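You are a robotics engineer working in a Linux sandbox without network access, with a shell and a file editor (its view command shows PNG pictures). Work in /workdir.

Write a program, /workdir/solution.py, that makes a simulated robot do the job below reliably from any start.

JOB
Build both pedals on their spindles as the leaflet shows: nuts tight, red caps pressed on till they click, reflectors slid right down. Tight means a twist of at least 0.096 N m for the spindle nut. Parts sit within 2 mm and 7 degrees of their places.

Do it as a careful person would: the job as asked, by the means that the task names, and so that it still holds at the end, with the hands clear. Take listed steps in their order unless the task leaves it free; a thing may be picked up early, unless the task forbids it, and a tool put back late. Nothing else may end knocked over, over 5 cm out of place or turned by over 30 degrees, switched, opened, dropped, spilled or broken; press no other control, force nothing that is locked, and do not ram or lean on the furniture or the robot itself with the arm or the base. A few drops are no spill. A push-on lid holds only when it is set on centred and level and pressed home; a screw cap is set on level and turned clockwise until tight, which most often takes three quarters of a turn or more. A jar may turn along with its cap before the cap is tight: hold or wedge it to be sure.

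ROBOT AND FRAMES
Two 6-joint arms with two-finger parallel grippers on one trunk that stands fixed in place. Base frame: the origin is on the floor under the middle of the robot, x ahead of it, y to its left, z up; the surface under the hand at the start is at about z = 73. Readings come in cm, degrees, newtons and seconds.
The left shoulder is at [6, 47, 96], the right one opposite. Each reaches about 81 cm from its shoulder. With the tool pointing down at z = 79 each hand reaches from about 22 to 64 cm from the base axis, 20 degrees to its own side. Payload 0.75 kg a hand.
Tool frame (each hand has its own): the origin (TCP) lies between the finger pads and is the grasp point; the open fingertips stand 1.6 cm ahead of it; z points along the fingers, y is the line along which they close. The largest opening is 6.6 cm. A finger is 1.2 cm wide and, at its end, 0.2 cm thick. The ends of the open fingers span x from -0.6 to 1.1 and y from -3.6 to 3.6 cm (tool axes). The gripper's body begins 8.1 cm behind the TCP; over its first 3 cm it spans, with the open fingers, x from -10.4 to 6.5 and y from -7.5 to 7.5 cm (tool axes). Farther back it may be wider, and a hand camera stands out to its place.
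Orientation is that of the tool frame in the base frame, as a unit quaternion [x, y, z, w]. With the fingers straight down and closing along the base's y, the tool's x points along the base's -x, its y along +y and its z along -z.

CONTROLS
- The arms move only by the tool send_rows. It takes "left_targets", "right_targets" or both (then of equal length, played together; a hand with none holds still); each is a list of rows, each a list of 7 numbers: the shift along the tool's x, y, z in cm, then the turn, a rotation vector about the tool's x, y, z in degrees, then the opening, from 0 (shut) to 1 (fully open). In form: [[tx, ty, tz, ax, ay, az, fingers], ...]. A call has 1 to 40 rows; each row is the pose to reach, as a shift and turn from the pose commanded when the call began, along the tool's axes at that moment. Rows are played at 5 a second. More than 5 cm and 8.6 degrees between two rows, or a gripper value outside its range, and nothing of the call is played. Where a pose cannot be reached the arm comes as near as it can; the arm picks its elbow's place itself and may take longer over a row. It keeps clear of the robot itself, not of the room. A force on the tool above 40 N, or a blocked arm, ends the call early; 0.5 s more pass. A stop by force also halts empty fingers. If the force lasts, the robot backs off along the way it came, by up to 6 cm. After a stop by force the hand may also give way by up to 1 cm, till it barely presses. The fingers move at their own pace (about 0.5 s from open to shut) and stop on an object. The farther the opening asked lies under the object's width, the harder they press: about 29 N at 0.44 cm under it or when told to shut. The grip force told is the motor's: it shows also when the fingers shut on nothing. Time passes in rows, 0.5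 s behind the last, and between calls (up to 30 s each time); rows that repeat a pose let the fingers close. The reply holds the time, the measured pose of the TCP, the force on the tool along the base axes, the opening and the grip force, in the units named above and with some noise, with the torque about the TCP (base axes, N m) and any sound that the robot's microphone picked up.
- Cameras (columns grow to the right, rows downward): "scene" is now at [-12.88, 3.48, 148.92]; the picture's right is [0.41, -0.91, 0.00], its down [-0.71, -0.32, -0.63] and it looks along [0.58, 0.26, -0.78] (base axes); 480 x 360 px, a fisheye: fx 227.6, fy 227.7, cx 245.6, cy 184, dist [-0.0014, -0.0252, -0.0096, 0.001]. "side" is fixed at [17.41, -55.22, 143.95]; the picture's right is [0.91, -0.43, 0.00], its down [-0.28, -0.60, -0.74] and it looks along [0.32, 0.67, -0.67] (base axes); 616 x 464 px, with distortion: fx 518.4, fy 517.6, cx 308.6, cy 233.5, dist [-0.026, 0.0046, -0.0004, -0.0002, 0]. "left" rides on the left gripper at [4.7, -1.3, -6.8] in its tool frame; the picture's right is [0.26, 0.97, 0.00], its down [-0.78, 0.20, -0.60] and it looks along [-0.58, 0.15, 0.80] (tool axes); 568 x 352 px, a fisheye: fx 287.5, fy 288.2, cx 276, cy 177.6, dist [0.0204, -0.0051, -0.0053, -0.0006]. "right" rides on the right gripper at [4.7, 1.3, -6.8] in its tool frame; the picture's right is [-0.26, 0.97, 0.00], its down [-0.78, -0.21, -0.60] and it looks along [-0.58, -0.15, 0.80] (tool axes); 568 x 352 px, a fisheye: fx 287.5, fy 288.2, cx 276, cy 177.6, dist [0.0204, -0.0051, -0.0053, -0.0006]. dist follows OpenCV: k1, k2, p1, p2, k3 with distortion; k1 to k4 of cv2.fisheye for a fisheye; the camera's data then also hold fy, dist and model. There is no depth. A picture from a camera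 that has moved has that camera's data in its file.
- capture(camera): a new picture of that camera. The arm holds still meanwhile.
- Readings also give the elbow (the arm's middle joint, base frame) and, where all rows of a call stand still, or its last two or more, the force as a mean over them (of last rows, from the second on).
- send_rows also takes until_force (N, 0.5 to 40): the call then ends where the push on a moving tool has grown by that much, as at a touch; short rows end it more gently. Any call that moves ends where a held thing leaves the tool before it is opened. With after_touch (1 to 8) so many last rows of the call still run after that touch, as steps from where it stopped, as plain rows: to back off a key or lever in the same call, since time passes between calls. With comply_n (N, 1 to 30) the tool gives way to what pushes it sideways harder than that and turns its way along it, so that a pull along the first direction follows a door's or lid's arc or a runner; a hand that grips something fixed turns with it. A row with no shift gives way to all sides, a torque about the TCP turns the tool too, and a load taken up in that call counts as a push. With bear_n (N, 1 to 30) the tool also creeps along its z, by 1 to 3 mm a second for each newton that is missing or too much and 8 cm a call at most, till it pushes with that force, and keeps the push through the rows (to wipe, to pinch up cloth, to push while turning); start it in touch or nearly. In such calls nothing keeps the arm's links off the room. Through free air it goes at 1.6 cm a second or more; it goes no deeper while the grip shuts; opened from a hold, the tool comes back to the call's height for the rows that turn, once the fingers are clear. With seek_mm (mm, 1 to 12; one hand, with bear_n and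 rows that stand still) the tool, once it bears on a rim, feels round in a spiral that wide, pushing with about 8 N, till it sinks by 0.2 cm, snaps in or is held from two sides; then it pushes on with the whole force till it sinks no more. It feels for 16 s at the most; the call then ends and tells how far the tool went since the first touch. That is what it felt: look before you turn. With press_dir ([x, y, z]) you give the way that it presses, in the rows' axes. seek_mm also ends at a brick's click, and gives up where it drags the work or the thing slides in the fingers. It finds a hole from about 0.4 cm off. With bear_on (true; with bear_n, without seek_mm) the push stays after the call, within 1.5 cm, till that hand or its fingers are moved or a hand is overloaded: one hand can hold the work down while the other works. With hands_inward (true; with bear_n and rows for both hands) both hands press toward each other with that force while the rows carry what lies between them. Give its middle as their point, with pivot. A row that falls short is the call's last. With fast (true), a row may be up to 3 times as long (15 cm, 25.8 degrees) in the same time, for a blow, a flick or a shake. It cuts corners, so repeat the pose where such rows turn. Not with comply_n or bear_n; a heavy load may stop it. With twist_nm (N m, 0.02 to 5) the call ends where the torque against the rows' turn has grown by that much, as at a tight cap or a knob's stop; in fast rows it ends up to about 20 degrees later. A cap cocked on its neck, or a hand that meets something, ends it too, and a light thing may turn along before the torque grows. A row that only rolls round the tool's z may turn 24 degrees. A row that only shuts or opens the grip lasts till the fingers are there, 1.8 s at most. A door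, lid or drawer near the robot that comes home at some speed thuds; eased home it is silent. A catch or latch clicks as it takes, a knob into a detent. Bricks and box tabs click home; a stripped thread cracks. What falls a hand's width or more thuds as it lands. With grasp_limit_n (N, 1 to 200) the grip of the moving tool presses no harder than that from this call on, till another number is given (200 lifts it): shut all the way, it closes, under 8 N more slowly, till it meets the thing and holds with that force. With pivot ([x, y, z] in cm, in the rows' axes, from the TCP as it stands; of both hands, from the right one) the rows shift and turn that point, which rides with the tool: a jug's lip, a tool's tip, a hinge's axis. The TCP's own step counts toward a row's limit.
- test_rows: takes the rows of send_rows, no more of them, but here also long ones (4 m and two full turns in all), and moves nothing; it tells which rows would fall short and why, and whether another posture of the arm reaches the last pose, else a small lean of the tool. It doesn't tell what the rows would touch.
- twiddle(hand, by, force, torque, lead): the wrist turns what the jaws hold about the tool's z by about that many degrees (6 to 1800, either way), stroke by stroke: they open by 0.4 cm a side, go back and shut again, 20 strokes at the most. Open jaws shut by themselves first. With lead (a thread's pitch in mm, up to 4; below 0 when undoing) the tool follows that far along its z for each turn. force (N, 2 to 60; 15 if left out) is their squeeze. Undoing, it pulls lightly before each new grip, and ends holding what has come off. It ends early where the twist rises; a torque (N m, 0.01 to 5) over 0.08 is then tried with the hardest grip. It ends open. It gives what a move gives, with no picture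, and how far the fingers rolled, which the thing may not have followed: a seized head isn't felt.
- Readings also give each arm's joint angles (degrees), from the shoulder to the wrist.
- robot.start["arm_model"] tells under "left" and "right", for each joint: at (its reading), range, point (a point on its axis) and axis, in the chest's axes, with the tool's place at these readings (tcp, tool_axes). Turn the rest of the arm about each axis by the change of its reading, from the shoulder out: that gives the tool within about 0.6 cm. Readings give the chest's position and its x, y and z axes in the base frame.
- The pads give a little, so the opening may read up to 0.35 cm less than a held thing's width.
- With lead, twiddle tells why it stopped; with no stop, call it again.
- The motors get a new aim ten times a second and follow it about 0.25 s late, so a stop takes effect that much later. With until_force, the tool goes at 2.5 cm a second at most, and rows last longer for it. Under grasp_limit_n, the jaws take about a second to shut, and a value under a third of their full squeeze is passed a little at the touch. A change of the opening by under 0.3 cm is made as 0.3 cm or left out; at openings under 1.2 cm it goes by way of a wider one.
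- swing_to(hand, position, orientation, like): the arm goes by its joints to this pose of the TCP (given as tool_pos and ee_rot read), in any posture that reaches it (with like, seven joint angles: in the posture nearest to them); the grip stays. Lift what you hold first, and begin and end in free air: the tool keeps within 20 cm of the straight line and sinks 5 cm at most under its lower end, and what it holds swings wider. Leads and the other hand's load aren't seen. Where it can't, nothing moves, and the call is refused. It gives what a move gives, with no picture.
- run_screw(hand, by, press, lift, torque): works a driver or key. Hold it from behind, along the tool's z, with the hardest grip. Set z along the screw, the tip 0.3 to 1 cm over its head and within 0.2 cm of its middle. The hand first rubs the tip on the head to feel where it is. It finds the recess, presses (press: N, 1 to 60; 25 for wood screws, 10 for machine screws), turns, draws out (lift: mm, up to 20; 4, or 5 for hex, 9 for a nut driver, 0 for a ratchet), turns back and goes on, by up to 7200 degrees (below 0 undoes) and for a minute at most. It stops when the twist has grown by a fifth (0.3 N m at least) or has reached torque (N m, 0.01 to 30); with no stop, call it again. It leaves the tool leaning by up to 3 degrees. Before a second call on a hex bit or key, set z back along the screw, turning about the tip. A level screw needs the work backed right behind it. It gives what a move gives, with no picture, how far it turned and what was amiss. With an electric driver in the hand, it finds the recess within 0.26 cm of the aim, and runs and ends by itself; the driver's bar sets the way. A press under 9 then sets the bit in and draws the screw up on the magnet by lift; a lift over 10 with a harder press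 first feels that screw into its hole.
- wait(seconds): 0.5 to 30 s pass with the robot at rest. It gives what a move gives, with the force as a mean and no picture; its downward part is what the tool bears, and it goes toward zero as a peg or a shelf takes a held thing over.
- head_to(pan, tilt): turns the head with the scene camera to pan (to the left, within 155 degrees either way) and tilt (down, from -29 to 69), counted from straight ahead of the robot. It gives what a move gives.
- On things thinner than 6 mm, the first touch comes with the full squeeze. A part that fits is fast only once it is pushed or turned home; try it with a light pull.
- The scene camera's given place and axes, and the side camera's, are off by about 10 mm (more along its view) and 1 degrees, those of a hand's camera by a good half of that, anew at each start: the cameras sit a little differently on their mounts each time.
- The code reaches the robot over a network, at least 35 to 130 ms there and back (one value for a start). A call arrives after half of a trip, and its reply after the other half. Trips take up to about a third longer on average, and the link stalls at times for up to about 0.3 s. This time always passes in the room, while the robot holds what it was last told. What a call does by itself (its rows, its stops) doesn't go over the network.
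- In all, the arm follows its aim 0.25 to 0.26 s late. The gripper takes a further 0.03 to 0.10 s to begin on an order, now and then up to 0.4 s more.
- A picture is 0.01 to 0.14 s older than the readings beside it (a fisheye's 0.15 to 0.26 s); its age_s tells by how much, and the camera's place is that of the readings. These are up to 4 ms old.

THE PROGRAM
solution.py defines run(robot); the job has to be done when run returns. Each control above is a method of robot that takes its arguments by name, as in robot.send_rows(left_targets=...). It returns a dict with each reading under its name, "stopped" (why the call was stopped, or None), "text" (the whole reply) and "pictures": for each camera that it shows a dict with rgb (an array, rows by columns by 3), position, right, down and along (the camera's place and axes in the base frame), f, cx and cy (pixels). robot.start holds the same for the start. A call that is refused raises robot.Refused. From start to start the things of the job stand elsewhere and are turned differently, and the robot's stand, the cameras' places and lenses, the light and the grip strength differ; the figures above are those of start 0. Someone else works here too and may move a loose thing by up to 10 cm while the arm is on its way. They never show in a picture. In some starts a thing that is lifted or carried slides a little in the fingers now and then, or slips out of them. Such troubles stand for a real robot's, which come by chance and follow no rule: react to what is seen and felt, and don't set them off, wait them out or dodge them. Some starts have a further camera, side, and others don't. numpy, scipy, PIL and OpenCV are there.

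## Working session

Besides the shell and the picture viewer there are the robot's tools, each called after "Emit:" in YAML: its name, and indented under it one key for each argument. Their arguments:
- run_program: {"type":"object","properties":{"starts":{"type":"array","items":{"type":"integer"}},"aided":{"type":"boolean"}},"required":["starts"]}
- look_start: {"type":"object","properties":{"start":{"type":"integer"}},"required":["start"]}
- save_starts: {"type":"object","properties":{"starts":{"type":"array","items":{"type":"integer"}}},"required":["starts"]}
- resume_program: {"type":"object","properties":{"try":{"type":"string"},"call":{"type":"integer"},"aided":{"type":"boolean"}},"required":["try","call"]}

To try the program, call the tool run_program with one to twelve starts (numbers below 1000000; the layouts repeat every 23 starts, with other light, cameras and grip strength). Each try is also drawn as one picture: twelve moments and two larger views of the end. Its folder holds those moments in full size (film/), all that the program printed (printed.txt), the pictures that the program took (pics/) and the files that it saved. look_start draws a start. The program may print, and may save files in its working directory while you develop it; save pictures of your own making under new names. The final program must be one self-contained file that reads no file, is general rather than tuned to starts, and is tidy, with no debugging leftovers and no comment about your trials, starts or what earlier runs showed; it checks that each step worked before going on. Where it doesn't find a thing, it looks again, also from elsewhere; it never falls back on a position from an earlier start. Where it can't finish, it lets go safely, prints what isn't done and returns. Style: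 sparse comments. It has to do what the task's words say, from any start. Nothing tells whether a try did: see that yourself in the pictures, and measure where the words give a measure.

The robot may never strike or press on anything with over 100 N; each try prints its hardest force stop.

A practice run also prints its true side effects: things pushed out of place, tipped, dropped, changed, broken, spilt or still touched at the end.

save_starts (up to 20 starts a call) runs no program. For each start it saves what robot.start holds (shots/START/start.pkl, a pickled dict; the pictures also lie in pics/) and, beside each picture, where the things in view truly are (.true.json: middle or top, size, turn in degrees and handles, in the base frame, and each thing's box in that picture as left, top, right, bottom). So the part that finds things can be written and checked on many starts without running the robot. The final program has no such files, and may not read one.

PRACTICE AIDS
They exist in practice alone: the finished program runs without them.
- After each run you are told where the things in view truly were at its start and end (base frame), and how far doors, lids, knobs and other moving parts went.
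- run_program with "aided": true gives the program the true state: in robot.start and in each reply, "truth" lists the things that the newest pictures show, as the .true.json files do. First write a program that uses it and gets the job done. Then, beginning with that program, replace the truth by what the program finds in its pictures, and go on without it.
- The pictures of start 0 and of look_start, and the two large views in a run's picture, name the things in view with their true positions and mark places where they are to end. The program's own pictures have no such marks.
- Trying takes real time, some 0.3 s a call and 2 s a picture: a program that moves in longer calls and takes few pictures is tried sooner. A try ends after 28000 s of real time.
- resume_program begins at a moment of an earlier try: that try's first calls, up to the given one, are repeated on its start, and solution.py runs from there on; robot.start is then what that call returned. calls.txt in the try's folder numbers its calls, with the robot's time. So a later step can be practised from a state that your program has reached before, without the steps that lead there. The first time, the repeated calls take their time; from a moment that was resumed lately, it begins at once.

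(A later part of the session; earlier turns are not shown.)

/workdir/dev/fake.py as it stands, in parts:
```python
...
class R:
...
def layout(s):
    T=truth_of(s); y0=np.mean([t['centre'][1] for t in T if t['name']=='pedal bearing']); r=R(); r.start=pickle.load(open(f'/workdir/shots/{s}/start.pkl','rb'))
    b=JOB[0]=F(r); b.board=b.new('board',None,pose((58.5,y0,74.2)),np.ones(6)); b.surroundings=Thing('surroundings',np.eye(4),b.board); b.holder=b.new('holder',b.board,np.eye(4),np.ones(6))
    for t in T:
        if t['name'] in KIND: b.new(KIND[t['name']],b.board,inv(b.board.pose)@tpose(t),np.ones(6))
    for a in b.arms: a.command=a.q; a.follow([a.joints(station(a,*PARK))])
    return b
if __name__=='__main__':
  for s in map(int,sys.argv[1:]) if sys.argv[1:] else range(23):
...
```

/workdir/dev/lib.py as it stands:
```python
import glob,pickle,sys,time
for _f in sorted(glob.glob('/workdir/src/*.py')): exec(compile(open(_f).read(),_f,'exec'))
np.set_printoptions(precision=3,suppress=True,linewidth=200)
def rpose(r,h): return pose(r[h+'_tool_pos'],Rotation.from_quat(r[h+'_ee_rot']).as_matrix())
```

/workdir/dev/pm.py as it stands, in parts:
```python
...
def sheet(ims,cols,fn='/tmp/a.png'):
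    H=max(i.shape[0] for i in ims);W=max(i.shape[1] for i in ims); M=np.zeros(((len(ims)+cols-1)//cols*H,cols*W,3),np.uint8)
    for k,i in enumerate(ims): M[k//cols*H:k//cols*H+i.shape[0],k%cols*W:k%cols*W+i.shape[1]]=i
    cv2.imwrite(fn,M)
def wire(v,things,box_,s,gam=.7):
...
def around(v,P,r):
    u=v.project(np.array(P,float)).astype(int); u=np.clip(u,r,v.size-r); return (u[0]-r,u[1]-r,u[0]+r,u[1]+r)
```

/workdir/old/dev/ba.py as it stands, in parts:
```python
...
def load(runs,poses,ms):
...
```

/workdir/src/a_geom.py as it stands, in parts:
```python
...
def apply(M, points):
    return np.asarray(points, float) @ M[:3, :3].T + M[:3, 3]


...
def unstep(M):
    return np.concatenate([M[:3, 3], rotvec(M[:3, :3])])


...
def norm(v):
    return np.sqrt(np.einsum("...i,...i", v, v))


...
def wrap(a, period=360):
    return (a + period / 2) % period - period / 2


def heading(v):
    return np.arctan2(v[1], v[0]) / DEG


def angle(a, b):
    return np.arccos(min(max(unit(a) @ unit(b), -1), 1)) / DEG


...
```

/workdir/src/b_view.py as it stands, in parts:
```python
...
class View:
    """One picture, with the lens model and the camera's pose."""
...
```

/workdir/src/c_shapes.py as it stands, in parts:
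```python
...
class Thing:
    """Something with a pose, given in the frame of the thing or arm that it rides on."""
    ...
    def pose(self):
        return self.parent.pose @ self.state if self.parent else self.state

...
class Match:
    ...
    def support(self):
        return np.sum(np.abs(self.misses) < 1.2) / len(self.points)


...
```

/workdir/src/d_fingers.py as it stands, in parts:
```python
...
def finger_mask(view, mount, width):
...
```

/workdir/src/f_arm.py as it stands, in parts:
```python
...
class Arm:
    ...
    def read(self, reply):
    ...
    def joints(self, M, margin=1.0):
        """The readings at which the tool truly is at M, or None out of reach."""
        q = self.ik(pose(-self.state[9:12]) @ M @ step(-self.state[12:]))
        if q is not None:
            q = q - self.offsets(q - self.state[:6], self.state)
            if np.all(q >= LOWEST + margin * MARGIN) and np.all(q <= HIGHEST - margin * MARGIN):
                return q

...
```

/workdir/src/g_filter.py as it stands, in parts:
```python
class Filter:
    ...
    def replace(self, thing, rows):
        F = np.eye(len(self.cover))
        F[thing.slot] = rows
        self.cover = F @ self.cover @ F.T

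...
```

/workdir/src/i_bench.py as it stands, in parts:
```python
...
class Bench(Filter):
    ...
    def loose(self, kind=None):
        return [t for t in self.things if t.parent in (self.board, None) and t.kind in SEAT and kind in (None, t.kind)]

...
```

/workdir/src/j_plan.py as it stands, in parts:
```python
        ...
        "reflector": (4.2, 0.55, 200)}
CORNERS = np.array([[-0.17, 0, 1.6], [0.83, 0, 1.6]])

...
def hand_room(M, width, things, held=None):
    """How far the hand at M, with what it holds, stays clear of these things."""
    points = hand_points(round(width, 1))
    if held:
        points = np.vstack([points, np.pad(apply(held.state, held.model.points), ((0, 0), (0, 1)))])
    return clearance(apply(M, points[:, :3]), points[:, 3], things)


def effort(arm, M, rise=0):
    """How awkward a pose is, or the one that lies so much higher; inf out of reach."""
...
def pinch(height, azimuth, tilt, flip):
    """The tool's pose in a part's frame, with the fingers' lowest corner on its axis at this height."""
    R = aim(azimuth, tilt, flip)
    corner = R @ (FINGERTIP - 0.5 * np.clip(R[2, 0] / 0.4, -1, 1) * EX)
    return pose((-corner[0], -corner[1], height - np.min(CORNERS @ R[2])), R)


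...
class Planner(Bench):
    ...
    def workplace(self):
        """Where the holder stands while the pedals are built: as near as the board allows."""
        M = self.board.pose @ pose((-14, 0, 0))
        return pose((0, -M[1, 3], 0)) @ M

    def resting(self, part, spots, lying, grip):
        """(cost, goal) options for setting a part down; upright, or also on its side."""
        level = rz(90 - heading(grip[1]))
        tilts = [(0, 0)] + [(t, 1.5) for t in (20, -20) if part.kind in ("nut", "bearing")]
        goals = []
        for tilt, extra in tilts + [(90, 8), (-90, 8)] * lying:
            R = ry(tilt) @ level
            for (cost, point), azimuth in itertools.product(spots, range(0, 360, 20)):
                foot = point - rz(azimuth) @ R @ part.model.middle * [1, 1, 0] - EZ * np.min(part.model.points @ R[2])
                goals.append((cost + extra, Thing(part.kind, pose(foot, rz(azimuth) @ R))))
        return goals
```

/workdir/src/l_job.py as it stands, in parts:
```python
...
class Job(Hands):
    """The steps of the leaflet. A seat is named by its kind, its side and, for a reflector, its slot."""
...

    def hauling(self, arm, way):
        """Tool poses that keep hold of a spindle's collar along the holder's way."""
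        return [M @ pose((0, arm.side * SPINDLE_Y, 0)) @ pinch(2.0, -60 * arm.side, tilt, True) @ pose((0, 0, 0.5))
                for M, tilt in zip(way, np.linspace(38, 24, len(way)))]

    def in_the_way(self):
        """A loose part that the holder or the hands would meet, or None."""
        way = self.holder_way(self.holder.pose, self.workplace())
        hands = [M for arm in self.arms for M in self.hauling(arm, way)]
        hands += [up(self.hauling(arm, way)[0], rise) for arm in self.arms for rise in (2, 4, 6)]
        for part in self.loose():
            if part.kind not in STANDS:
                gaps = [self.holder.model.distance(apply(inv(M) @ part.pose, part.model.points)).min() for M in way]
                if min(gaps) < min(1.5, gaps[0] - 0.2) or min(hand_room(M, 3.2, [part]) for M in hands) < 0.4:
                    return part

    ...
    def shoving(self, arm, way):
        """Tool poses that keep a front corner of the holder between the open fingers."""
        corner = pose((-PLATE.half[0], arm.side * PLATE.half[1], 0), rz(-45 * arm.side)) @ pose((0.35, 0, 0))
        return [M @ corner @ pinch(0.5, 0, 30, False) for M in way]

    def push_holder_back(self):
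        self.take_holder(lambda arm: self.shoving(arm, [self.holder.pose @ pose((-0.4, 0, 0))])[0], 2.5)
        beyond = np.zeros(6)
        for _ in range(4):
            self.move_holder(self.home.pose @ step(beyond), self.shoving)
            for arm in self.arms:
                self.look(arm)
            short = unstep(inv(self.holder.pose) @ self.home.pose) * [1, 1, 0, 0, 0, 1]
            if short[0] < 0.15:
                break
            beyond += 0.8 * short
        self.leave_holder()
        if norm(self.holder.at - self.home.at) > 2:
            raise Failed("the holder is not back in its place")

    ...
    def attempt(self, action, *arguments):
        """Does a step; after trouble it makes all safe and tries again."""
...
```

```bash
cd /workdir; sed -i 's/tilts + \[(90, 8), (-90, 8)\] \* lying:/tilts + [(t, 8) for t in (90, -90) if lying]:/' src/j_plan.py; cd dev; export OMP_NUM_THREADS=1; (python fake.py 0 1 2 3 4 5 6 7 8 9 10 11 > /tmp/f1 2>&1 &  python fake.py 12 13 14 15 16 17 18 19 20 21 22 > /tmp/f2 2>&1; wait); cat /tmp/f1 /tmp/f2 | cut -c1-330
```

```text
0 21s [424, 136] boL40f/1:0 boR35f/0:0 beL15f/0:0 beR15f/0:0 nuL10f/0:0 nuR10f/0:0 caL40/2>(44,23,t90) caL25/0:0 caR10f/0:0 reL15f/0:1 reL5f/0:0 reR15f/0:1 reR5f/0:0 FAILED pushing the holder back: a place is out of reach
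1 15s [424, 136] nuL10f/0>(37,24,t0) boL40f/1:0 boR40f/0:0 beL20f/0:0 beR10f/0:0 nuL10f/0:0 nuR10f/0:0 caL10f/0:0 caR10f/0:0 reL15f/0:1 reL10f/0:0 reR15f/0:1 reR5f/0:0 FAILED pushing the holder back: a place is out of reach
2 14s [422, 139] nuR5f/0>(44,-24,t0) boL30f/0:0 boR40f/1:0 beL10f/0:0 beR15f/0:0 nuL10f/0:0 nuR10f/0:0 caL10f/0:0 caR13/0:0 reL15f/0:1 reL5f/0:0 reR15f/0:1 reR10f/0:0 FAILED pushing the holder back: a place is out of reach
3 17s [429, 136] boR35f/0>(34,-21,t0) boL45f/1:0 boR25f/0:0 beL10f/0:0 beR15f/0:0 nuL10f/0:0 nuR10f/0:0 caL10f/0:0 caR10f/0:0 reL15f/0:1 reL5f/0:0 reR15f/0:1 reR10f/0:0 FAILED pushing the holder back: a place is out of reach
4 19s [457, 151] boR35f/0>(34,-27,t0) nuL0/0>(44,18,t0) nuR30/1>(44,-21,t0) boL40f/1:0 boR25f/0:0 beL10f/0:0 beR15f/0:0 nuL10f/0:0 nuR10f/0:0 caL10f/0:0 caR10f/0:0 reL15f/0:1 reL5f/0:0 reR15f/0:1 reR10f/0:0 FAILED pushing the holder back: a place is out of reach
5 16s [416, 133] nuL10f/0>(44,27,t0) boL40f/1:0 boR30f/0:0 beL15f/0:0 beR15f/0:0 nuL10f/0:0 nuR10f/0:0 caL10f/0:0 caR10f/0:0 reL15f/0:1 reL5f/0:0 reR15f/0:1 reR5f/0:0 FAILED pushing the holder back: a place is out of reach
6 19s [418, 136] nuL5f/0>(34,21,t0) boL30f/0:0 boR40f/0:0 beL15f/0:0 beR15f/0:0 nuL10f/0:0 nuR10f/0:0 caL10f/0:0 caR10f/0:0 reL15f/0:1 reL5f/0:0 reR15f/0:1 reR5f/0:0 FAILED pushing the holder back: a place is out of reach
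7 17s [418, 136] nuL15f/0>(34,21,t0) boL30f/0:0 boR50f/2:0 beL15f/0:0 beR15f/0:0 nuL10f/0:0 nuR10f/0:0 caL10f/0:0 caR10f/0:0 reL15f/0:1 reL5f/0:0 reR15f/0:1 reR5f/0:0 FAILED pushing the holder back: a place is out of reach
8 19s [436, 142] nuL0/0>(37,21,t0) nuR5f/0>(37,-24,t0) boL25f/0:0 boR55f/3:0 beL10f/0:0 beR15f/0:0 nuL10f/0:0 nuR10f/0:0 caL10f/0:0 caR10f/0:0 reL15f/0:1 reL5f/0:0 reR15f/0:1 reR10f/0:0 FAILED pushing the holder back: a place is out of reach
9 16s [413, 133] boL35f/0:0 boR40f/0:0 beL10f/0:0 beR15f/0:0 nuL10f/0:0 nuR10f/0:0 caL10f/0:0 caR10f/0:0 reL15f/0:1 reL5f/0:0 reR15f/0:1 reR10f/0:0 FAILED pushing the holder back: a place is out of reach
10 16s [418, 136] nuL15f/0>(37,21,t0) boL40f/1:0 boR35f/0:0 [room 0.9] beL20f/0:0 beR10f/0:0 nuL10f/0:0 nuR10f/0:0 caL10f/0:0 caR10f/0:0 reL15f/0:1 reL10f/0:0 reR15f/0:1 reR5f/0:0 FAILED pushing the holder back: a place is out of reach
11 16s [424, 136] boL35f/0>(34,27,t0) boL25f/0:0 boR50f/1:0 beL10f/0:0 beR15f/0:0 nuL10f/0:0 nuR10f/0:0 caL10f/0:0 caR10f/0:0 reL15f/0:1 reL5f/0:0 reR15f/0:1 reR10f/0:0 FAILED pushing the holder back: a place is out of reach
12 14s [433, 139] nuR5f/0>(37,-24,t0) boL30f/0:0 boR30f/0:0 beL10f/0:0 beR15f/0:0 nuL45/3:0 nuR10f/0:0 caL10f/0:0 caR10f/0:0 reL15f/0:1 reL5f/0:0 reR15f/0:1 reR10f/0:0 FAILED pushing the holder back: a place is out of reach
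13 14s [410, 130] boL40f/1:0 boR40f/1:0 beL10f/0:0 beR15f/0:0 nuL10f/0:0 nuR10f/0:0 caL10f/0:0 caR10f/0:0 reL15f/0:1 reL5f/0:0 reR15f/0:1 reR10f/0:0 FAILED pushing the holder back: a place is out of reach
14 22s [459, 154] boR25f/0>(34,-36,t0) nuL5f/0>(37,24,t0) boL30f/0:0 boR25f/0:0 beL20f/0:0 beR10f/0:0 nuL10f/0:0 nuR10f/0:0 caL40/2>(44,23,t90) caL35/1:0 caR10f/0:0 reL15f/0:1 reL10f/0:0 reR15f/0:1 reR5f/0:0 FAILED pushing the holder back: a place is out of reach
15 17s [437, 142] boL40f/0>(34,30,t0) nuL20f/0>(44,21,t0) boL25f/0:0 boR30f/0:0 beL20f/0:0 beR10f/0:0 nuL10f/0:0 nuR10f/0:0 caL10f/0:0 caR10f/0:0 reL15f/0:1 reL10f/0:0 reR15f/0:1 reR5f/0:0 FAILED pushing the holder back: a place is out of reach
16 15s [410, 130] boL45f/1:0 boR35f/1:0 beL10f/0:0 beR15f/0:0 nuL10f/0:0 nuR10f/0:0 caL10f/0:0 caR10f/0:0 reL15f/0:1 reL5f/0:0 reR15f/0:1 reR10f/0:0 FAILED pushing the holder back: a place is out of reach
17 21s [458, 151] boL40f/1>(34,21,t0) nuL15f/0>(44,24,t0) boL25f/0:0 boR25f/0:0 beL20f/0:0 beR10f/0:0 nuL10f/0:0 nuR10f/0:0 caL40/2>(44,23,t90) caL35/1:0 caR10f/0:0 reL15f/0:1 reL10f/0:0 reR15f/0:1 reR5f/0:0 FAILED pushing the holder back: a place is out of reach
18 18s [409, 130] boL35f/0:0 boL50f/2:0 beL10f/0:0 beR15f/0:0 nuL10f/0:0 nuR10f/0:0 caL10f/0:0 caR10f/0:0 reL15f/0:1 reL5f/0:0 reR15f/0:1 reR10f/0:0 FAILED pushing the holder back: a place is out of reach
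19 22s [435, 142] boL40f/0:0 boR35f/0:0 beL10f/0:0 beR15f/0:0 nuL10/0:0 nuR10!/0:0 caL40/2>(44,23,t90) caL25/0:0 caR10f/0:0 reL15f/0:1 reL5f/0:0 reR15f/0:1 reR10f/0:0 FAILED pushing the holder back: a place is out of reach
20 16s [410, 133] boL40f/1:0 boR50f/1:0 beL10f/0:0 beR15f/0:0 nuL40f/1:0 nuR10f/0:0 caL10f/0:0 caR10f/0:0 reL15f/0:1 reL5f/0:0 reR15f/0:1 reR10f/0:0 FAILED pushing the holder back: a place is out of reach
21 17s [439, 145] nuL15f/0>(37,21,t0) caL0/0>(44,27,t0) boL40f/1:0 boR30f/1:0 beL20f/0:0 beR10f/0:0 nuL10f/0:0 nuR10f/0:0 caL10f/0:0 caR10f/0:0 reL15f/0:1 reL10f/0:0 reR15f/0:1 reR5f/0:0 FAILED pushing the holder back: a place is out of reach
22 21s [444, 145] nuR5f/0>(44,-21,t0) boL35f/0:0 boR40f/0:0 beL10f/0:0 beR15f/0:0 nuL41f/1:0 nuR10f/0:0 caL10f/0:0 caR40/2>(44,-23,t90) caR40/2:0 reL15f/0:1 reL5f/0:0 reR15f/0:1 reR10f/0:0 FAILED pushing the holder back: a place is out of reach
```

```bash
cd /workdir/dev; cat > /tmp/t.py <<'EOF'
from fake import *
for s in (1,2):
  b=layout(s)
  for a in b.arms:
    for H in (b.workplace(),b.holder.pose):
        for tilt in (30,38):
            M=H@pose((-PLATE.half[0], a.side * PLATE.half[1], 0), rz(-45 * a.side)) @ pose((0.35, 0, 0))@pinch(.5,0,tilt,False); q=a.ik(M); print(a.name,tilt,None if q is None else q.round(),round(hand_room(M,2.5,[b.board]),2),end=' | ')
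    print()
EOF
PYTHONPATH=. python /tmp/t.py
```

```text
Traceback (most recent call last):
  File "/tmp/t.py", line 1, in <module>
    from fake import *
  File "/workdir/dev/fake.py", line 2, in <module>
    from pm import *
  File "/workdir/dev/pm.py", line 1, in <module>
    from lib import *
  File "/workdir/dev/lib.py", line 2, in <module>
    for _f in sorted(glob.glob('/workdir/src/*.py')): exec(compile(open(_f).read(),_f,'exec'))
                                                      ~~~~^^^^^^^^^^^^^^^^^^^^^^^^^^^^^^^^^^^^
  File "/workdir/src/a_geom.py", line 13, in <module>
    import cv2
ModuleNotFoundError: No module named 'cv2'
```

```bash
cd /workdir/dev; cp /tmp/t.py t.py; python t.py
```

```text
left 30 [ 48.  34. 108.  -9.   8.  11.] 0.5 | left 38 [  48.   34.  114. -164.    6.  166.] 0.5 | left 30 [41. 55. 65.  4. 31. -8.] 0.5 | left 38 [ 40.  52.  74.  10.  16. -14.] 0.5 | 
right 30 [ 48.  34. 108.  -9.   8.  11.] 0.5 | right 38 [  48.   34.  114. -164.    6.  166.] 0.5 | right 30 [ 30.  44.  87.  21.  21. -32.] 0.5 | right 38 [ 30.  43.  94.  57.  11. -69.] 0.5 | 
left 30 [ 48.  34. 108.  -9.   8.  11.] 0.5 | left 38 [  48.   34.  114. -164.    6.  166.] 0.5 | left 30 [ 31.  45.  86.  19.  21. -29.] 0.5 | left 38 [ 31.  43.  93.  52.  11. -63.] 0.5 | 
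right 30 [ 48.  34. 108.  -9.   8.  11.] 0.5 | right 38 [  48.   34.  114. -164.    6.  166.] 0.5 | right 30 [40. 53. 67.  5. 30. -9.] 0.5 | right 38 [ 39.  51.  76.  13.  15. -17.] 0.5 | 
```

```bash
cd /workdir/dev; cat > t.py <<'EOF'
from fake import *
b=layout(1); res=[]
def ped(H):
    T=[Thing('holder',H)]
    for s in (1,-1):
        T+=[Thing('body',H@pose((0,s*6.2,2.6),rz(90))),Thing('cap',H@pose((0,s*6.2,9)))]+[Thing('reflector',H@pose((0,s*6.2+t*3.9,3.25),rz(90))) for t in(1,-1)]
    return T
W=b.workplace(); a=b.arms[0]
for az,t0,t1,flip in itertools.product(range(10,81,5),range(0,41,5),range(10,46,5),(True,False)):
    e=0; qs=[]
    for y0 in (-5.5,5.5):
        for f in (0,.5,1):
            H=pose(W[:3,3]*(1-f)+f*np.array([58.5,y0,74.2])); M=H@pose((-4.51+1.25*np.sin(az*DEG),10.48-1.25*np.cos(az*DEG),0),rz(-az))@pose((-.85,0,0))@pinch(.5,0,t0+(t1-t0)*f,flip)
            e=max(e,effort(a,M)); qs.append(a.joints(M))
            if e<3 and y0>0 and f!=.5: e+=3*max(.5-hand_room(M,2.5,ped(H)[1:]),0)
    if e<3 and np.ptp(np.array(qs)[:,5])<150: res.append((round(e,2),az,t0,t1,flip))
for az in range(10,81,5): print(sorted(r for r in res if r[1]==az)[:2])
EOF
python t.py
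```

```text
[(np.float64(0.67), 10, 20, 30, True), (np.float64(0.67), 10, 25, 30, True)]
[(np.float64(0.55), 15, 20, 25, True), (np.float64(0.55), 15, 25, 25, True)]
[(np.float64(0.45), 20, 20, 25, True), (np.float64(0.8), 20, 25, 25, True)]
[(np.float64(0.57), 25, 20, 25, True), (np.float64(0.82), 25, 20, 20, True)]
[(np.float64(0.88), 30, 20, 25, False), (np.float64(1.2), 30, 20, 20, False)]
[(np.float64(0.94), 35, 20, 25, False), (np.float64(1.16), 35, 20, 20, False)]
[(np.float64(0.95), 40, 20, 25, False), (np.float64(1.14), 40, 20, 20, False)]
[(np.float64(0.92), 45, 20, 25, False), (np.float64(1.16), 45, 20, 20, False)]
[(np.float64(1.16), 50, 20, 25, False), (np.float64(1.61), 50, 20, 30, False)]
[(np.float64(0.85), 55, 20, 20, True), (np.float64(0.85), 55, 20, 25, True)]
[(np.float64(0.68), 60, 20, 25, True), (np.float64(0.71), 60, 20, 30, True)]
[(np.float64(0.83), 65, 20, 25, True), (np.float64(0.83), 65, 20, 30, True)]
[(np.float64(1.02), 70, 20, 30, True), (np.float64(1.02), 70, 20, 35, True)]
[(np.float64(1.15), 75, 25, 30, True), (np.float64(1.15), 75, 25, 35, True)]
[(np.float64(0.88), 80, 30, 35, True), (np.float64(0.88), 80, 30, 40, True)]
```

```bash
cd /workdir; python - <<'EOF'
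J='src/l_job.py'
s=open(J).read()
a=s.index('    def hauling('); b=s.index('    def in_the_way(')
s=s[:a]+'''    def lean(self, M, near, far):
        """A tilt that goes from near to far as the holder goes from the workplace to its home."""
        return np.interp(apply(inv(self.board.pose), M[:3, 3])[0], (-DRAW, 0), (near, far))

    def hauling(self, arm, way):
        """Tool poses that keep hold of a spindle's collar along the holder's way."""
        collar = pose((0, arm.side * SPINDLE_Y, 0), rz(-60 * arm.side))
        return [M @ collar @ pinch(2.0, 0, self.lean(M, 24, 38), True) @ pose((0, 0, 0.5)) for M in way]

'''+s[b:]
a=s.index('        corner = pose((-PLATE'); b=s.index('    def push_holder_back(')
s=s[:a]+'''        corner = pose(PLATE.half * [-1, arm.side, 0], rz(-60 * arm.side)) @ pose((0.2, 0.625 * arm.side, 0))
        return [M @ corner @ pinch(0.5, 0, self.lean(M, 20, 27), True) for M in way]

'''+s[b:]
open(J,'w').write(s)
s=open('src/j_plan.py').read().replace('pose((-14, 0, 0))','pose((-DRAW, 0, 0))').replace('CORNERS = ','DRAW = 14\nCORNERS = ',1)
open('src/j_plan.py','w').write(s)
EOF
python - <<'EOF'
import numpy as np
az=np.radians(60); d=1.25*np.array([np.sin(az),-np.cos(az)]); R=np.array([[np.cos(-az),-np.sin(-az)],[np.sin(-az),np.cos(-az)]]); print(R.T@d)
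EOF
cat > dev/trace.py <<'EOF'


# ---- practice only ----
import pickle, time, os, traceback
np.set_printoptions(precision=2, suppress=True, linewidth=200)
_KIND={'pedal body':'body','pedal bearing':'bearing','spindle nut':'nut','dust cap':'cap','amber reflector':'reflector','pedal holder':'holder'}
_HT={'body':7,'bearing':.6,'nut':.9,'cap':2.2,'reflector':5.6}
class Spy:
    def __init__(s,robot): s.r=robot; s.start=robot.start; s.Refused=robot.Refused; s.truth=robot.start.get('truth'); s.n=0; s.replies=[]; s.looks=[]
    def __getattr__(s,name):
        def f(**k):
            s.n+=1; r=getattr(s.r,name)(**k)
            if r.get('truth') is not None: s.truth=r['truth']
            extra=[l for l in r.get('text','').split('\n') if l and not l.startswith(('time','left_','right_','chest','head','stops so far')) and 'joints allow' not in l]
            if extra and name!='capture': print(s.n,'   #',name,[e[:110] for e in extra])
            s.replies.append((s.n,name,{**r,'pictures':{c:{a:b for a,b in p.items() if a!='rgb'} for c,p in (r.get('pictures') or {}).items()}}))
            return r
        return f
class _P(pickle.Pickler):
    def persistent_id(s,o):
        if isinstance(o,type) and globals().get(o.__name__) is o: return ('g',o.__name__)
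        if isinstance(o,Spy): return ('robot',0)
        if isinstance(o,Model): return ('m',next(k for k,m in MODELS.items() if m is o))
class _U(pickle.Unpickler):
    def persistent_load(s,p): return globals()[p[1]] if p[0]=='g' else MODELS[p[1]] if p[0]=='m' else s.robot
def _rel(job,t):
    M=inv(job.holder.pose)@t.pose
    return '%s%s t%s y%.0f'%(t.kind[:3],M[:3,3],(M[:2,2]/DEG).round(0) if M[2,2]>.9 else round(angle(M[:3,2],EZ)),heading(M[:,0]))
def _true(job,t):
    T=job.robot.truth or []; H=[x for x in T if x['name']=='pedal holder']; L=[x for x in T if _KIND.get(x['name'])==t.kind]
    if not L or t.kind=='holder': return ''
    c=apply(t.pose,(0,0,_HT[t.kind]/2)); x=min(L,key=lambda x:norm(x['centre']-c))
    if H: job.true_holder=pose(np.r_[H[0]['centre'][:2],74.2],rz(wrap(H[0]['yaw']+90,180)))
    d=apply(inv(job.holder.pose),c)-apply(inv(getattr(job,'true_holder',job.holder.pose)),x['centre'])
    return ' [err%s T%s z%.1f Y%.0f]'%(d.round(1),x['tilt'],x['foot_top_z'][0]-74.2,x['yaw'])
def _hook(cls,name,after=None,before=None):
    f=getattr(cls,name)
    def g(s,*a,**k):
        if before: print(s.robot.n,name,before(s,*a))
        r=f(s,*a,**k)
        if after: print(s.robot.n,' ',name,after(s,r,*a))
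        return r
    setattr(cls,name,g)
def _look(s,v,arm):
    s.robot.looks.append((s.robot.n,arm.name,v.pose,arm.camera.state,arm.width,[(t.kind,t.pose) for t in s.things],[v.support.get(t) for t in s.things]))
    t=arm.held or getattr(s,'focus',None); sup=lambda t:'%.2f'%v.support[t] if t in v.support else '-'
    return '%s b%s h%s '%(arm.name[0],sup(s.board),sup(s.holder))+('%s %s%s'%(sup(t),_rel(s,t),_true(s,t)) if t else '')+(' in%s'%t.state[:3,3] if arm.held else '')+''.join(' LOW:%s%.2f'%(x.kind,u) for x,u in v.support.items() if u<GOOD and x is not t)
def _focus(s,p): s.focus=p; return _rel(s,p)
_hook(Job,'look',_look)
_hook(Job,'calibrate',lambda s,r,arm:(r,unstep(inv(arm.lens)@arm.camera.state)))
_hook(Job,'recover',lambda s,r,v:[_rel(s,t)+_true(s,t) for t in s.loose() if t.kind not in STANDS]+['LOST '+t.kind for t in s.lost])
_hook(Job,'pick',None,lambda s,p,arm,M,f,o:(_focus(s,p),arm.name,'tilt %.0f az %.0f flip %d open %.1f'%(angle(M[:3,2],-EZ),heading(M[:,1])-90,M[2,0]>0,o)))
_hook(Job,'attach',lambda s,r,arm,p:arm.width)
_hook(Job,'sink',lambda s,r,arm,g,fl,o=(0,0):'%.2f off%s at%s F%s'%(r,np.array(o),(arm.held.at-g.at)[:2],arm.force))
_hook(Job,'approach',None,lambda s,arm,g,p,h,o:_focus(s,p))
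_hook(Job,'take_holder',None,lambda s,*a:_focus(s,s.holder))
_hook(Job,'leave_holder',lambda s,r:(unstep(inv(s.home.pose)@s.holder.pose),[(x['centre'],x['yaw']) for x in s.robot.truth or [] if x['name']=='pedal holder']))
_hook(Job,'stroke',lambda s,r,arm,c:(r,arm.q[5].round(),arm.reply[arm.name+'_moment'],arm.width))
_hook(Job,'lose',None,lambda s,t:t.kind)
_n=Arm.nudge
def _nudge(s,M,point,load=None):
    _n(s,M,point,load)
    if load is not None and not s.held: print(s.robot.n,'    push',(apply(s.pose,point)-apply(M,point))[:2],'z %.2f'%(apply(s.pose,point)[2]-74.2),s.force)
Arm.nudge=_nudge
def run(robot):
    start=robot.start; robot=Spy(robot); first=0
    if RESUME:
        u=_U(open(f'/workdir/runs/{RESUME[0]}/ck{RESUME[1]}.pkl','rb')); u.robot=robot; job,robot.n=u.load(); first=RESUME[1]
    else: job=Job(robot)
    steps=job.steps()
    try:
        for i,st in enumerate(steps):
            if i<first or i>=LAST: continue
            with open(f'ck{i}.pkl','wb') as f: _P(f).dump((job,robot.n))
            print('==',i,st[0],'call',robot.n,'cpu %.0f'%time.process_time()); job.attempt(*st[1:])
        with open(f'ck{min(LAST,len(steps))}.pkl','wb') as f: _P(f).dump((job,robot.n))
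        print('== END call',robot.n,'cpu %.0f'%time.process_time())
    except Failed as e: print('== FAILED',st[0],e)
    except Exception: print('== CRASH',traceback.format_exc())
    finally: pickle.dump((robot.looks,robot.replies,{**start,'pictures':{c:dict(p) for c,p in start['pictures'].items()}}),open('log.pkl','wb'))
EOF
cat > dev/mk.sh <<'EOF'
#!/bin/bash
# mk.sh            -> final file;  mk.sh LAST [TRY STEP] -> traced file
cd /workdir; cat src/*.py > solution.py
if [ -n "$1" ]; then cat dev/trace.py >> solution.py; if [ -n "$2" ]; then echo "LAST,RESUME=$1,('$2',$3)"; grep -a "^== $3 \|^== END" runs/$2/printed.txt | head -1 >&2; else echo "LAST,RESUME=$1,None"; fi >> solution.py; fi
EOF
chmod +x dev/mk.sh; cd dev; OMP_NUM_THREADS=1 python fake.py 1 2 | cut -c1-300; ./mk.sh 5; df -h /workdir | tail -1
```

```text
[1.08253175 0.625     ]
1 16s [444, 146] nuL10f/0>(37,24,t0) boL40f/1:0 boR40f/0:0 beL20f/0:0 beR10f/0:0 nuL10f/0:0 nuR10f/0:0 caL10f/0:0 caR10f/0:0 reL15f/0:1 reL10f/0:0 reR15f/0:1 reR5f/0:0
2 15s [442, 149] nuR5f/0>(44,-24,t0) boL30f/0:0 boR40f/1:0 beL10f/0:0 beR15f/0:0 nuL10f/0:0 nuR10f/0:0 caL10f/0:0 caR13/0:0 reL15f/0:1 reL5f/0:0 reR15f/0:1 reR10f/0:0
/dev/vda        252G  2.8G   79G   4% /
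```

Emit:
run_program:
  starts: [9]
  aided: true

```text
start 9: the program ran to its end; ended at 600 s after 428 calls; force stops 0; side effects: none; picture: runs/042_start9/film.png
truly, at the start (base frame, cm): pedal body middle [66.8, 21.1, 77.7], turned 147.0 degrees; pedal bearing middle [55.5, 21.0, 75.3], turned -90.0 degrees; amber reflector middle [54.5, 29.0, 77.0], turned -90.0 degrees; amber reflector middle [54.5, 34.5, 77.0], turned -90.0 degrees; pedal body middle [64.3, -12.4, 77.7], turned -108.0 degrees; pedal bearing middle [55.5, -12.0, 75.3], turned -90.0 degrees; amber reflector middle [54.5, -20.0, 77.0], turned -90.0 degrees; amber reflector middle [54.5, -25.5, 77.0], turned -90.0 degrees; spindle nut middle [43.1, 20.3, 74.6], turned -76.0 degrees; dust cap middle [49.8, 29.4, 75.3], turned 134.0 degrees; spindle nut middle [39.5, -15.5, 73.4], turned 114.0 degrees; dust cap middle [43.7, -18.3, 75.3], turned -90.0 degrees; blue nipple driver middle [36.2, 54.0, 79.6], turned -90.0 degrees; pedal parts board middle [56.5, 4.5, 74.7], turned -90.0 degrees; pedal holder middle [58.5, 4.5, 79.6], turned -90.0 degrees; rim plug middle [25.3, 52.6, 75.2], turned -90.0 degrees
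truly, at the end (base frame, cm): pedal body middle [44.3, 6.5, 80.3], turned 88.0 degrees; pedal bearing middle [54.0, 20.5, 75.3], turned -90.0 degrees; amber reflector middle [53.0, 28.5, 77.0], turned -90.0 degrees; amber reflector middle [53.0, 34.0, 77.0], turned -90.0 degrees; pedal body middle [44.0, -5.8, 80.3], turned -91.0 degrees; pedal bearing middle [54.0, -12.5, 75.3], turned -90.0 degrees; amber reflector middle [52.9, -20.5, 77.0], turned -90.0 degrees; amber reflector middle [52.9, -26.0, 77.0], turned -90.0 degrees; spindle nut middle [41.6, 19.8, 74.6], turned -76.0 degrees; dust cap middle [48.3, 28.9, 75.3], turned 134.0 degrees; spindle nut middle [38.5, -15.6, 73.4], turned 111.0 degrees; dust cap middle [42.2, -18.8, 75.3], turned -90.0 degrees; pedal holder middle [44.2, 0.4, 79.6], turned -91.0 degrees; pedal parts board middle [54.9, 3.9, 74.7], turned -90.0 degrees; blue nipple driver middle [36.2, 54.0, 79.6], turned -90.0 degrees; driver holder middle [36.0, 54.0, 75.3], turned -90.0 degrees
 1.00 bod[-0.04  6.18  2.6 ] t[ 0. -0.] y90 [err[-0. -0.  0.] T0 z2.6 Y88]
== 4 the right body call 310 cpu 15
310 pick ('bod[ 18.96 -12.83   0.  ] t[-0.  0.] y73', 'right', 'tilt 35 az -128 flip 1 open 4.3')
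315 lose bearing
315   recover ['bod[ 18.98 -12.83   0.  ] t[0. 0.] y73 [err[0.1 0.  0. ] T0 z0.0 Y-108]', 'cap[ 3.5  28.61  0.02] t[0. 0.] y1 [err[-0.1 -0.1  0. ] T0 z0.0 Y134]', 'nut[-2.97 19.37  0.02] t[0. 0.] y1 [err[-0.  -0.1  0.1] T0 z0.0 Y-76]', 'cap[ -1.52 -19.24   0.01] t[0. 0.] y1 [err[ 0.1 -0.1  0. ] T0 z0.0 Y-90]', 'nut[ -5.31 -15.98  -1.18] t[0. 0.] y1 [err[0.1 0.  0.1] T0 z-1.2 Y111]', 'LOST bearing']
315   look r b0.84 h0.56 0.84 bod[ 18.98 -12.83   0.  ] t[0. 0.] y73 [err[0.1 0.  0. ] T0 z0.0 Y-108] LOW:bearing0.40
318   look r b0.94 h0.47 0.83 bod[ 18.98 -12.83   0.01] t[0. 0.] y73 [err[0.2 0.  0. ] T0 z0.0 Y-108]
321   look r b1.00 h0.47 0.77 bod[ 18.98 -12.83   0.01] t[0. 0.] y73 [err[0.2 0.1 0. ] T0 z0.0 Y-108]
329   attach 2.4
332   look r b0.94 h0.48 0.98 bod[ 19.13 -12.92   2.1 ] t[-1.  0.] y74 [err[0.1 0.1 0.1] T1 z2.0 Y-108] in[-3.47  0.04  6.45]
337 lose nut
337   recover ['cap[ 3.37 28.7   0.02] t[0. 0.] y1 [err[-0.2  0.   0. ] T0 z0.0 Y134]', 'nut[-3.11 19.47  0.02] t[0. 0.] y1 [err[-0.2  0.   0.1] T0 z0.0 Y-76]', 'cap[ -1.69 -19.14   0.01] t[0. 0.] y1 [err[-0. -0.  0.] T0 z0.0 Y-90]', 'LOST bearing', 'LOST nut']
337   look r b0.96 h0.83 0.97 bod[-0.22 -6.28 11.69] t[-0.  0.] y120 [err[-0.1  0.   0.1] T1 z11.6 Y-61] in[-3.47  0.06  6.45] LOW:nut0.24
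347   look r b0.96 h0.72 0.98 bod[-0.01 -6.3  11.21] t[-0.  0.] y120 [err[-0.  -0.1  0. ] T0 z11.1 Y-61] in[-3.47  0.07  6.45]
357   look r b0.92 h0.93 0.98 bod[ 0.09 -6.19 11.14] t[-1.  0.] y121 [err[ 0.  -0.1  0. ] T1 z11.0 Y-60] in[-3.47  0.07  6.45]
392   sink 1.36 off[0 0] at[0.   0.03] F[-9.1 -6.9  4.4]
396   look r b0.88 h0.50 0.94 bod[ 0.03 -6.21  4.23] t[-0.  0.] y120 [err[ 0.   0.  -0.1] T0 z4.3 Y-61] in[-3.46  0.08  6.45]
402   sink 0.08 off[0 0] at[-0.05 -0.05] F[-6.6 -3.9  1.4]
406   look r b0.88 h0.59 0.96 bod[-0.   -6.2   2.59] t[-0.  0.] y120 [err[ 0.1  0.1 -0. ] T0 z2.6 Y-61]
406 approach bod[-0.   -6.2   2.59] t[-0.  0.] y120
411   look r b1.00 h0.93 0.99 bod[ 0.   -6.2   2.62] t[-0.  0.] y120 [err[0.1 0.1 0. ] T0 z2.6 Y-61]
414   look r b1.00 h0.86 0.89 bod[ 0.   -6.19  2.63] t[-0.  0.] y120 [err[0.1 0.1 0. ] T0 z2.6 Y-61]
428   look r b0.83 h0.99 0.93 bod[ 0.01 -6.19  2.64] t[-0.  0.] y90 [err[0.1 0.  0. ] T0 z2.6 Y-91] LOW:bearing0.10
== END call 428 cpu 18
```

```bash
cd /workdir; head -62 runs/042_start9/printed.txt | cut -c1-170; ls runs/042_start9/pics | head -4
```

```text
== 0 finding the board call 0 cpu 0
6 lose body
6 lose body
6 lose cap
6 lose cap
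6 lose nut
6 lose nut
== 1 finding the parts call 6 cpu 1
14   calibrate (np.True_, array([ 0.02, -0.15, -0.78,  0.34,  0.38, -0.24]))
17   look l b0.87 h0.91 
20   look l b0.93 h0.52 
23   look l b0.87 h0.71  LOW:reflector0.33
27   look l b0.86 h0.79 
31   look l b0.99 h0.79 
41   calibrate (np.True_, array([ 0.79,  0.38,  0.12, -0.3 , -0.06, -0.13]))
43   look r b0.91 h0.83 
46   look r b0.85 h0.78 
49   look r b0.88 h- 
52   look r b0.92 h0.78 
56   look r b1.00 h0.80 
56   recover ['bod[  5.81 -16.92   0.02] t[-0.  0.] y72 [err[ 0. -0.  0.] T0 z0.0 Y-108]', 'bod[ 8.19 16.6   0.03] t[ 0. -0.] y147 [err[-0.1 -0.   0. ] T0 z0.0 Y147]', 'c
== 2 drawing the holder near call 56 cpu 7
56 take_holder hol[0. 0. 0.] t[-0.  0.] y0
59 lose cap
59   recover ['bod[  5.79 -16.93   0.02] t[-0.  0.] y72 [err[-0. -0.  0.] T0 z0.0 Y-108]', 'bod[ 8.32 16.61  0.03] t[ 0. -0.] y147 [err[0. 0. 0.] T0 z0.0 Y147]', 'cap[-8.
59   look l b0.87 h0.72 0.72 hol[0. 0. 0.] t[-0.  0.] y0 LOW:cap0.00
62   look l b0.97 h0.81 0.81 hol[0. 0. 0.] t[-0.  0.] y0
67   look r b0.88 h0.78 0.78 hol[0. 0. 0.] t[-0.  0.] y0
70   look r b0.77 h0.76 0.76 hol[0. 0. 0.] t[-0.  0.] y0
Trouble: something has been put in the holder's way
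81   look r b0.88 h1.00 1.00 hol[0. 0. 0.] t[-0.  0.] y0
84   look r b0.96 h0.73 0.73 hol[0. 0. 0.] t[-0. -0.] y0
84   recover ['bod[  5.81 -16.89   0.02] t[-0.  0.] y72 [err[0. 0. 0.] T0 z0.0 Y-108]', 'bod[ 8.26 16.59  0.01] t[ 0. -0.] y147 [err[-0. -0.  0.] T0 z0.0 Y147]', 'cap[-8.
84 take_holder hol[0. 0. 0.] t[-0. -0.] y0
88   look l b0.94 h0.76 0.76 hol[0. 0. 0.] t[-0. -0.] y0
91   look l b0.96 h0.80 0.80 hol[0. 0. 0.] t[-0. -0.] y0
96   look r b0.88 h0.80 0.80 hol[0. 0. 0.] t[-0. -0.] y0
99   look r b0.74 h0.77 0.77 hol[0. 0. 0.] t[-0. -0.] y0
103    # send_rows ['stopped in row 25 (right hand): the held thing left the tool; the commanded pose is now the measured one']
Trouble: stopped in row 25 (right hand): the held thing left the tool; the commanded pose is now the measured one
109 take_holder hol[0. 0. 0.] t[-0. -0.] y0
114   look l b1.00 h0.92 0.92 hol[0. 0. 0.] t[-0. -0.] y0
117   look l b0.98 h0.96 0.96 hol[0. 0. 0.] t[-0. -0.] y0
123   look r b1.00 h0.78 0.78 hol[0. 0. 0.] t[-0. -0.] y0
126   look r b0.85 h0.65 0.65 hol[0. 0. 0.] t[-0. -0.] y0
136   look l b0.90 h0.89 0.89 hol[0. 0. 0.] t[-0. -0.] y-0
139 lose nut
139   recover ['bod[ 18.93 -12.81   0.01] t[0. 0.] y73 [err[0.  0.2 0. ] T0 z0.0 Y-108]', 'bod[20.63 20.7   0.01] t[ 0. -0.] y148 [err[-0.2  0.1  0. ] T0 z0.0 Y147]', 'ca
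139   look r b0.84 h0.80 0.80 hol[0. 0. 0.] t[-0. -0.] y-0 LOW:nut0.09
148   look l b0.84 h0.73 0.73 hol[0. 0. 0.] t[-0. -0.] y-0
155   look r b0.73 h0.60 0.60 hol[0. 0. 0.] t[-0. -0.] y-0
155   leave_holder (array([-14.38,  -4.16,  -0.01,   0.02,  -0.03,  -1.05]), [([44.1, 0.4, 79.6], -91.0)])
== 3 the left body call 155 cpu 11
155 pick ('bod[20.68 20.68  0.  ] t[ 0. -0.] y148', 'left', 'tilt 30 az -193 flip 1 open 4.3')
163   look l b0.96 h- 0.70 bod[20.7  20.67 -0.  ] t[ 0. -0.] y148 [err[-0.1  0.1 -0. ] T0 z0.0 Y147]
166 lose bearing
166   recover ['bod[ 18.95 -12.84   0.01] t[-0.  0.] y73 [err[0.  0.1 0. ] T0 z0.0 Y-108]', 'bod[20.7  20.67 -0.  ] t[ 0. -0.] y148 [err[-0.1  0.1 -0. ] T0 z0.0 Y147]', '
166   look l b0.96 h- 0.74 bod[20.7  20.67 -0.  ] t[ 0. -0.] y148 [err[-0.1  0.1 -0. ] T0 z0.0 Y147] LOW:bearing0.36
169   look l b0.97 h- 0.72 bod[20.71 20.67 -0.  ] t[ 0. -0.] y148 [err[-0.1  0.1 -0. ] T0 z0.0 Y147]
173   attach 2.4
176   look l b0.96 h0.89 0.97 bod[20.61 20.7   1.7 ] t[-0. -0.] y148 [err[-0.1  0.1  0.1] T1 z1.5 Y147] in[-3.04 -0.06  6.8 ]
182   look l b1.00 h0.53 0.94 bod[-0.14  6.29 11.64] t[-0. -0.] y79 [err[-0.1  0.1  0. ] T1 z11.6 Y78] in[-3.04 -0.08  6.79] LOW:nut0.33
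000_left.json
000_left.png
000_right.json
000_right.png
```

```bash
cd /workdir; ls runs/042_start9/pics/*.png | sed -n 5,12p | xargs -n1 basename | tr '\n' ' '; cat > dev/v.py <<'EOF'
# v.py TRY call[:kind[:radius]] ...   overlays of the estimate on the program's pictures
from pm import *
def load(t):
    looks,replies,start=pickle.load(open(f'/workdir/runs/{t}/log.pkl','rb')); files=sorted(f for f in glob.glob(f'/workdir/runs/{t}/pics/*.png') if not f.split('/')[-1].startswith('000'))
    caps=[r for r in replies if r[1]=='capture']; files=files[len(files)-len(caps):]
    return looks,replies,start,{r[0]:(f,r[2]) for r,f in zip(caps,files)}
def view(L,n):
    l=min(L[0],key=lambda l:abs(l[0]-n)); f,r=L[3][l[0]]; v=View({**r['pictures'][l[1]],'rgb':cv2.imread(f)[...,::-1]}); v.pose=l[2]; v.hidden=finger_mask(v,l[3],l[4]); v.truth=r.get('truth')
    return v,[Thing(k,M) for k,M in l[5]],l
if __name__=='__main__':
    L=load(sys.argv[1]); ims=[]
    for a in sys.argv[2:]:
        a=a.split(':'); v,T,l=view(L,int(a[0])); raw=a[-1]=='raw'
        if len(a)>1 and a[1]!='raw':
            r=int(a[2]) if len(a)>2 and a[2]!='raw' else 70; t=min((t for t in T if t.kind.startswith(a[1])),key=lambda t:norm(t.middle-v.pose[:3,3])); im=wire(v,[] if raw else T,around(v,t.middle,r),210/r)
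        else:
            im=wire(v,[] if raw else T,(0,0,568,352),1); im[cv2.morphologyEx(v.hidden.astype(np.uint8),cv2.MORPH_GRADIENT,np.ones((2,2)))>0]=(255,0,255)
        cv2.putText(im,str(l[0]),(3,14),0,.5,(255,255,255)); ims.append(im)
    sheet(ims,1300//max(i.shape[1] for i in ims))
EOF
cd dev; python v.py 042_start9 59 139 166 337; python - <<'EOF'
from v import *
L=load('042_start9')
for n,name,r in L[1]:
    if 100<n<107 or 129<n<135: print(n,name,[(r[h+'_tool_pos'],r[h+'_width'],r[h+'_force']) for h in('left','right')],[t['centre'] for t in r.get('truth',[]) if 'pedal holder' in t['name']])
EOF
```

```text
008_scene.png 014_left.png 018_left.png 021_left.png 025_left.png 028_left.png 033_left.png 038_left.png 101 send_rows [([58.26, 11.25, 77.54], 1.86, [0.3, 0.6, 2.4]), ([58.18, -2.14, 77.08], 3.2, [-10.5, -7.4, 3.1])] [[58.5, 4.5, 79.6]]
102 send_rows [([58.25, 11.24, 77.54], 1.86, [-0.4, 0.2, -0.2]), ([58.18, -2.13, 77.08], 1.86, [7.5, 4.9, 1.7])] [[58.5, 4.5, 79.6]]
103 send_rows [([48.88, 9.71, 77.4], 1.84, [-2.5, -0.3, 0.7]), ([47.18, -5.11, 77.19], 0.0, [-3.6, -3.2, 1.0])] [[49.6, 2.8, 79.6]]
104 swing_to [([48.88, 9.71, 77.4], 1.84, [0.1, 0.4, 0.7]), ([47.18, -5.11, 77.2], 0.0, [-1.6, -2.0, -1.1])] [[49.6, 2.8, 79.6]]
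105 swing_to [([48.88, 9.71, 77.4], 1.84, [-0.3, 1.1, 1.1]), ([47.19, -5.06, 77.23], 0.0, [2.4, 1.8, 0.1])] [[49.6, 2.8, 79.6]]
106 send_rows [([48.88, 9.71, 77.4], 1.84, [-0.7, -0.1, 0.4]), ([47.2, -5.06, 77.23], 0.0, [0.6, 1.0, -1.3])] [[49.6, 2.8, 79.6]]
130 send_rows [([49.35, 9.11, 77.42], 1.84, [6.6, -7.2, -2.2]), ([49.62, -3.6, 77.22], 1.84, [4.1, 3.1, 0.7])] [[49.6, 2.8, 79.6]]
131 send_rows [([44.05, 6.5, 77.39], 1.84, [-2.6, 11.8, 6.8]), ([43.47, -6.63, 77.23], 1.86, [13.1, 12.0, -7.6])] [[44.2, 0.4, 79.6]]
132 send_rows [([44.07, 6.34, 77.48], 3.24, [0.5, -0.2, -1.9]), ([43.42, -6.64, 77.23], 1.86, [11.2, 10.3, -8.2])] [[44.2, 0.4, 79.6]]
133 send_rows [([44.07, 6.36, 77.47], 3.24, [0.6, -0.7, -1.3]), ([43.4, -6.59, 77.25], 3.16, [-1.2, -1.0, -0.3])] [[44.1, 0.4, 79.6]]
134 send_rows [([43.27, 7.81, 81.05], 3.24, [5.2, -5.6, -5.6]), ([43.42, -6.57, 77.27], 3.16, [-0.7, -1.3, 0.2])] [[44.1, 0.4, 79.6]]
```

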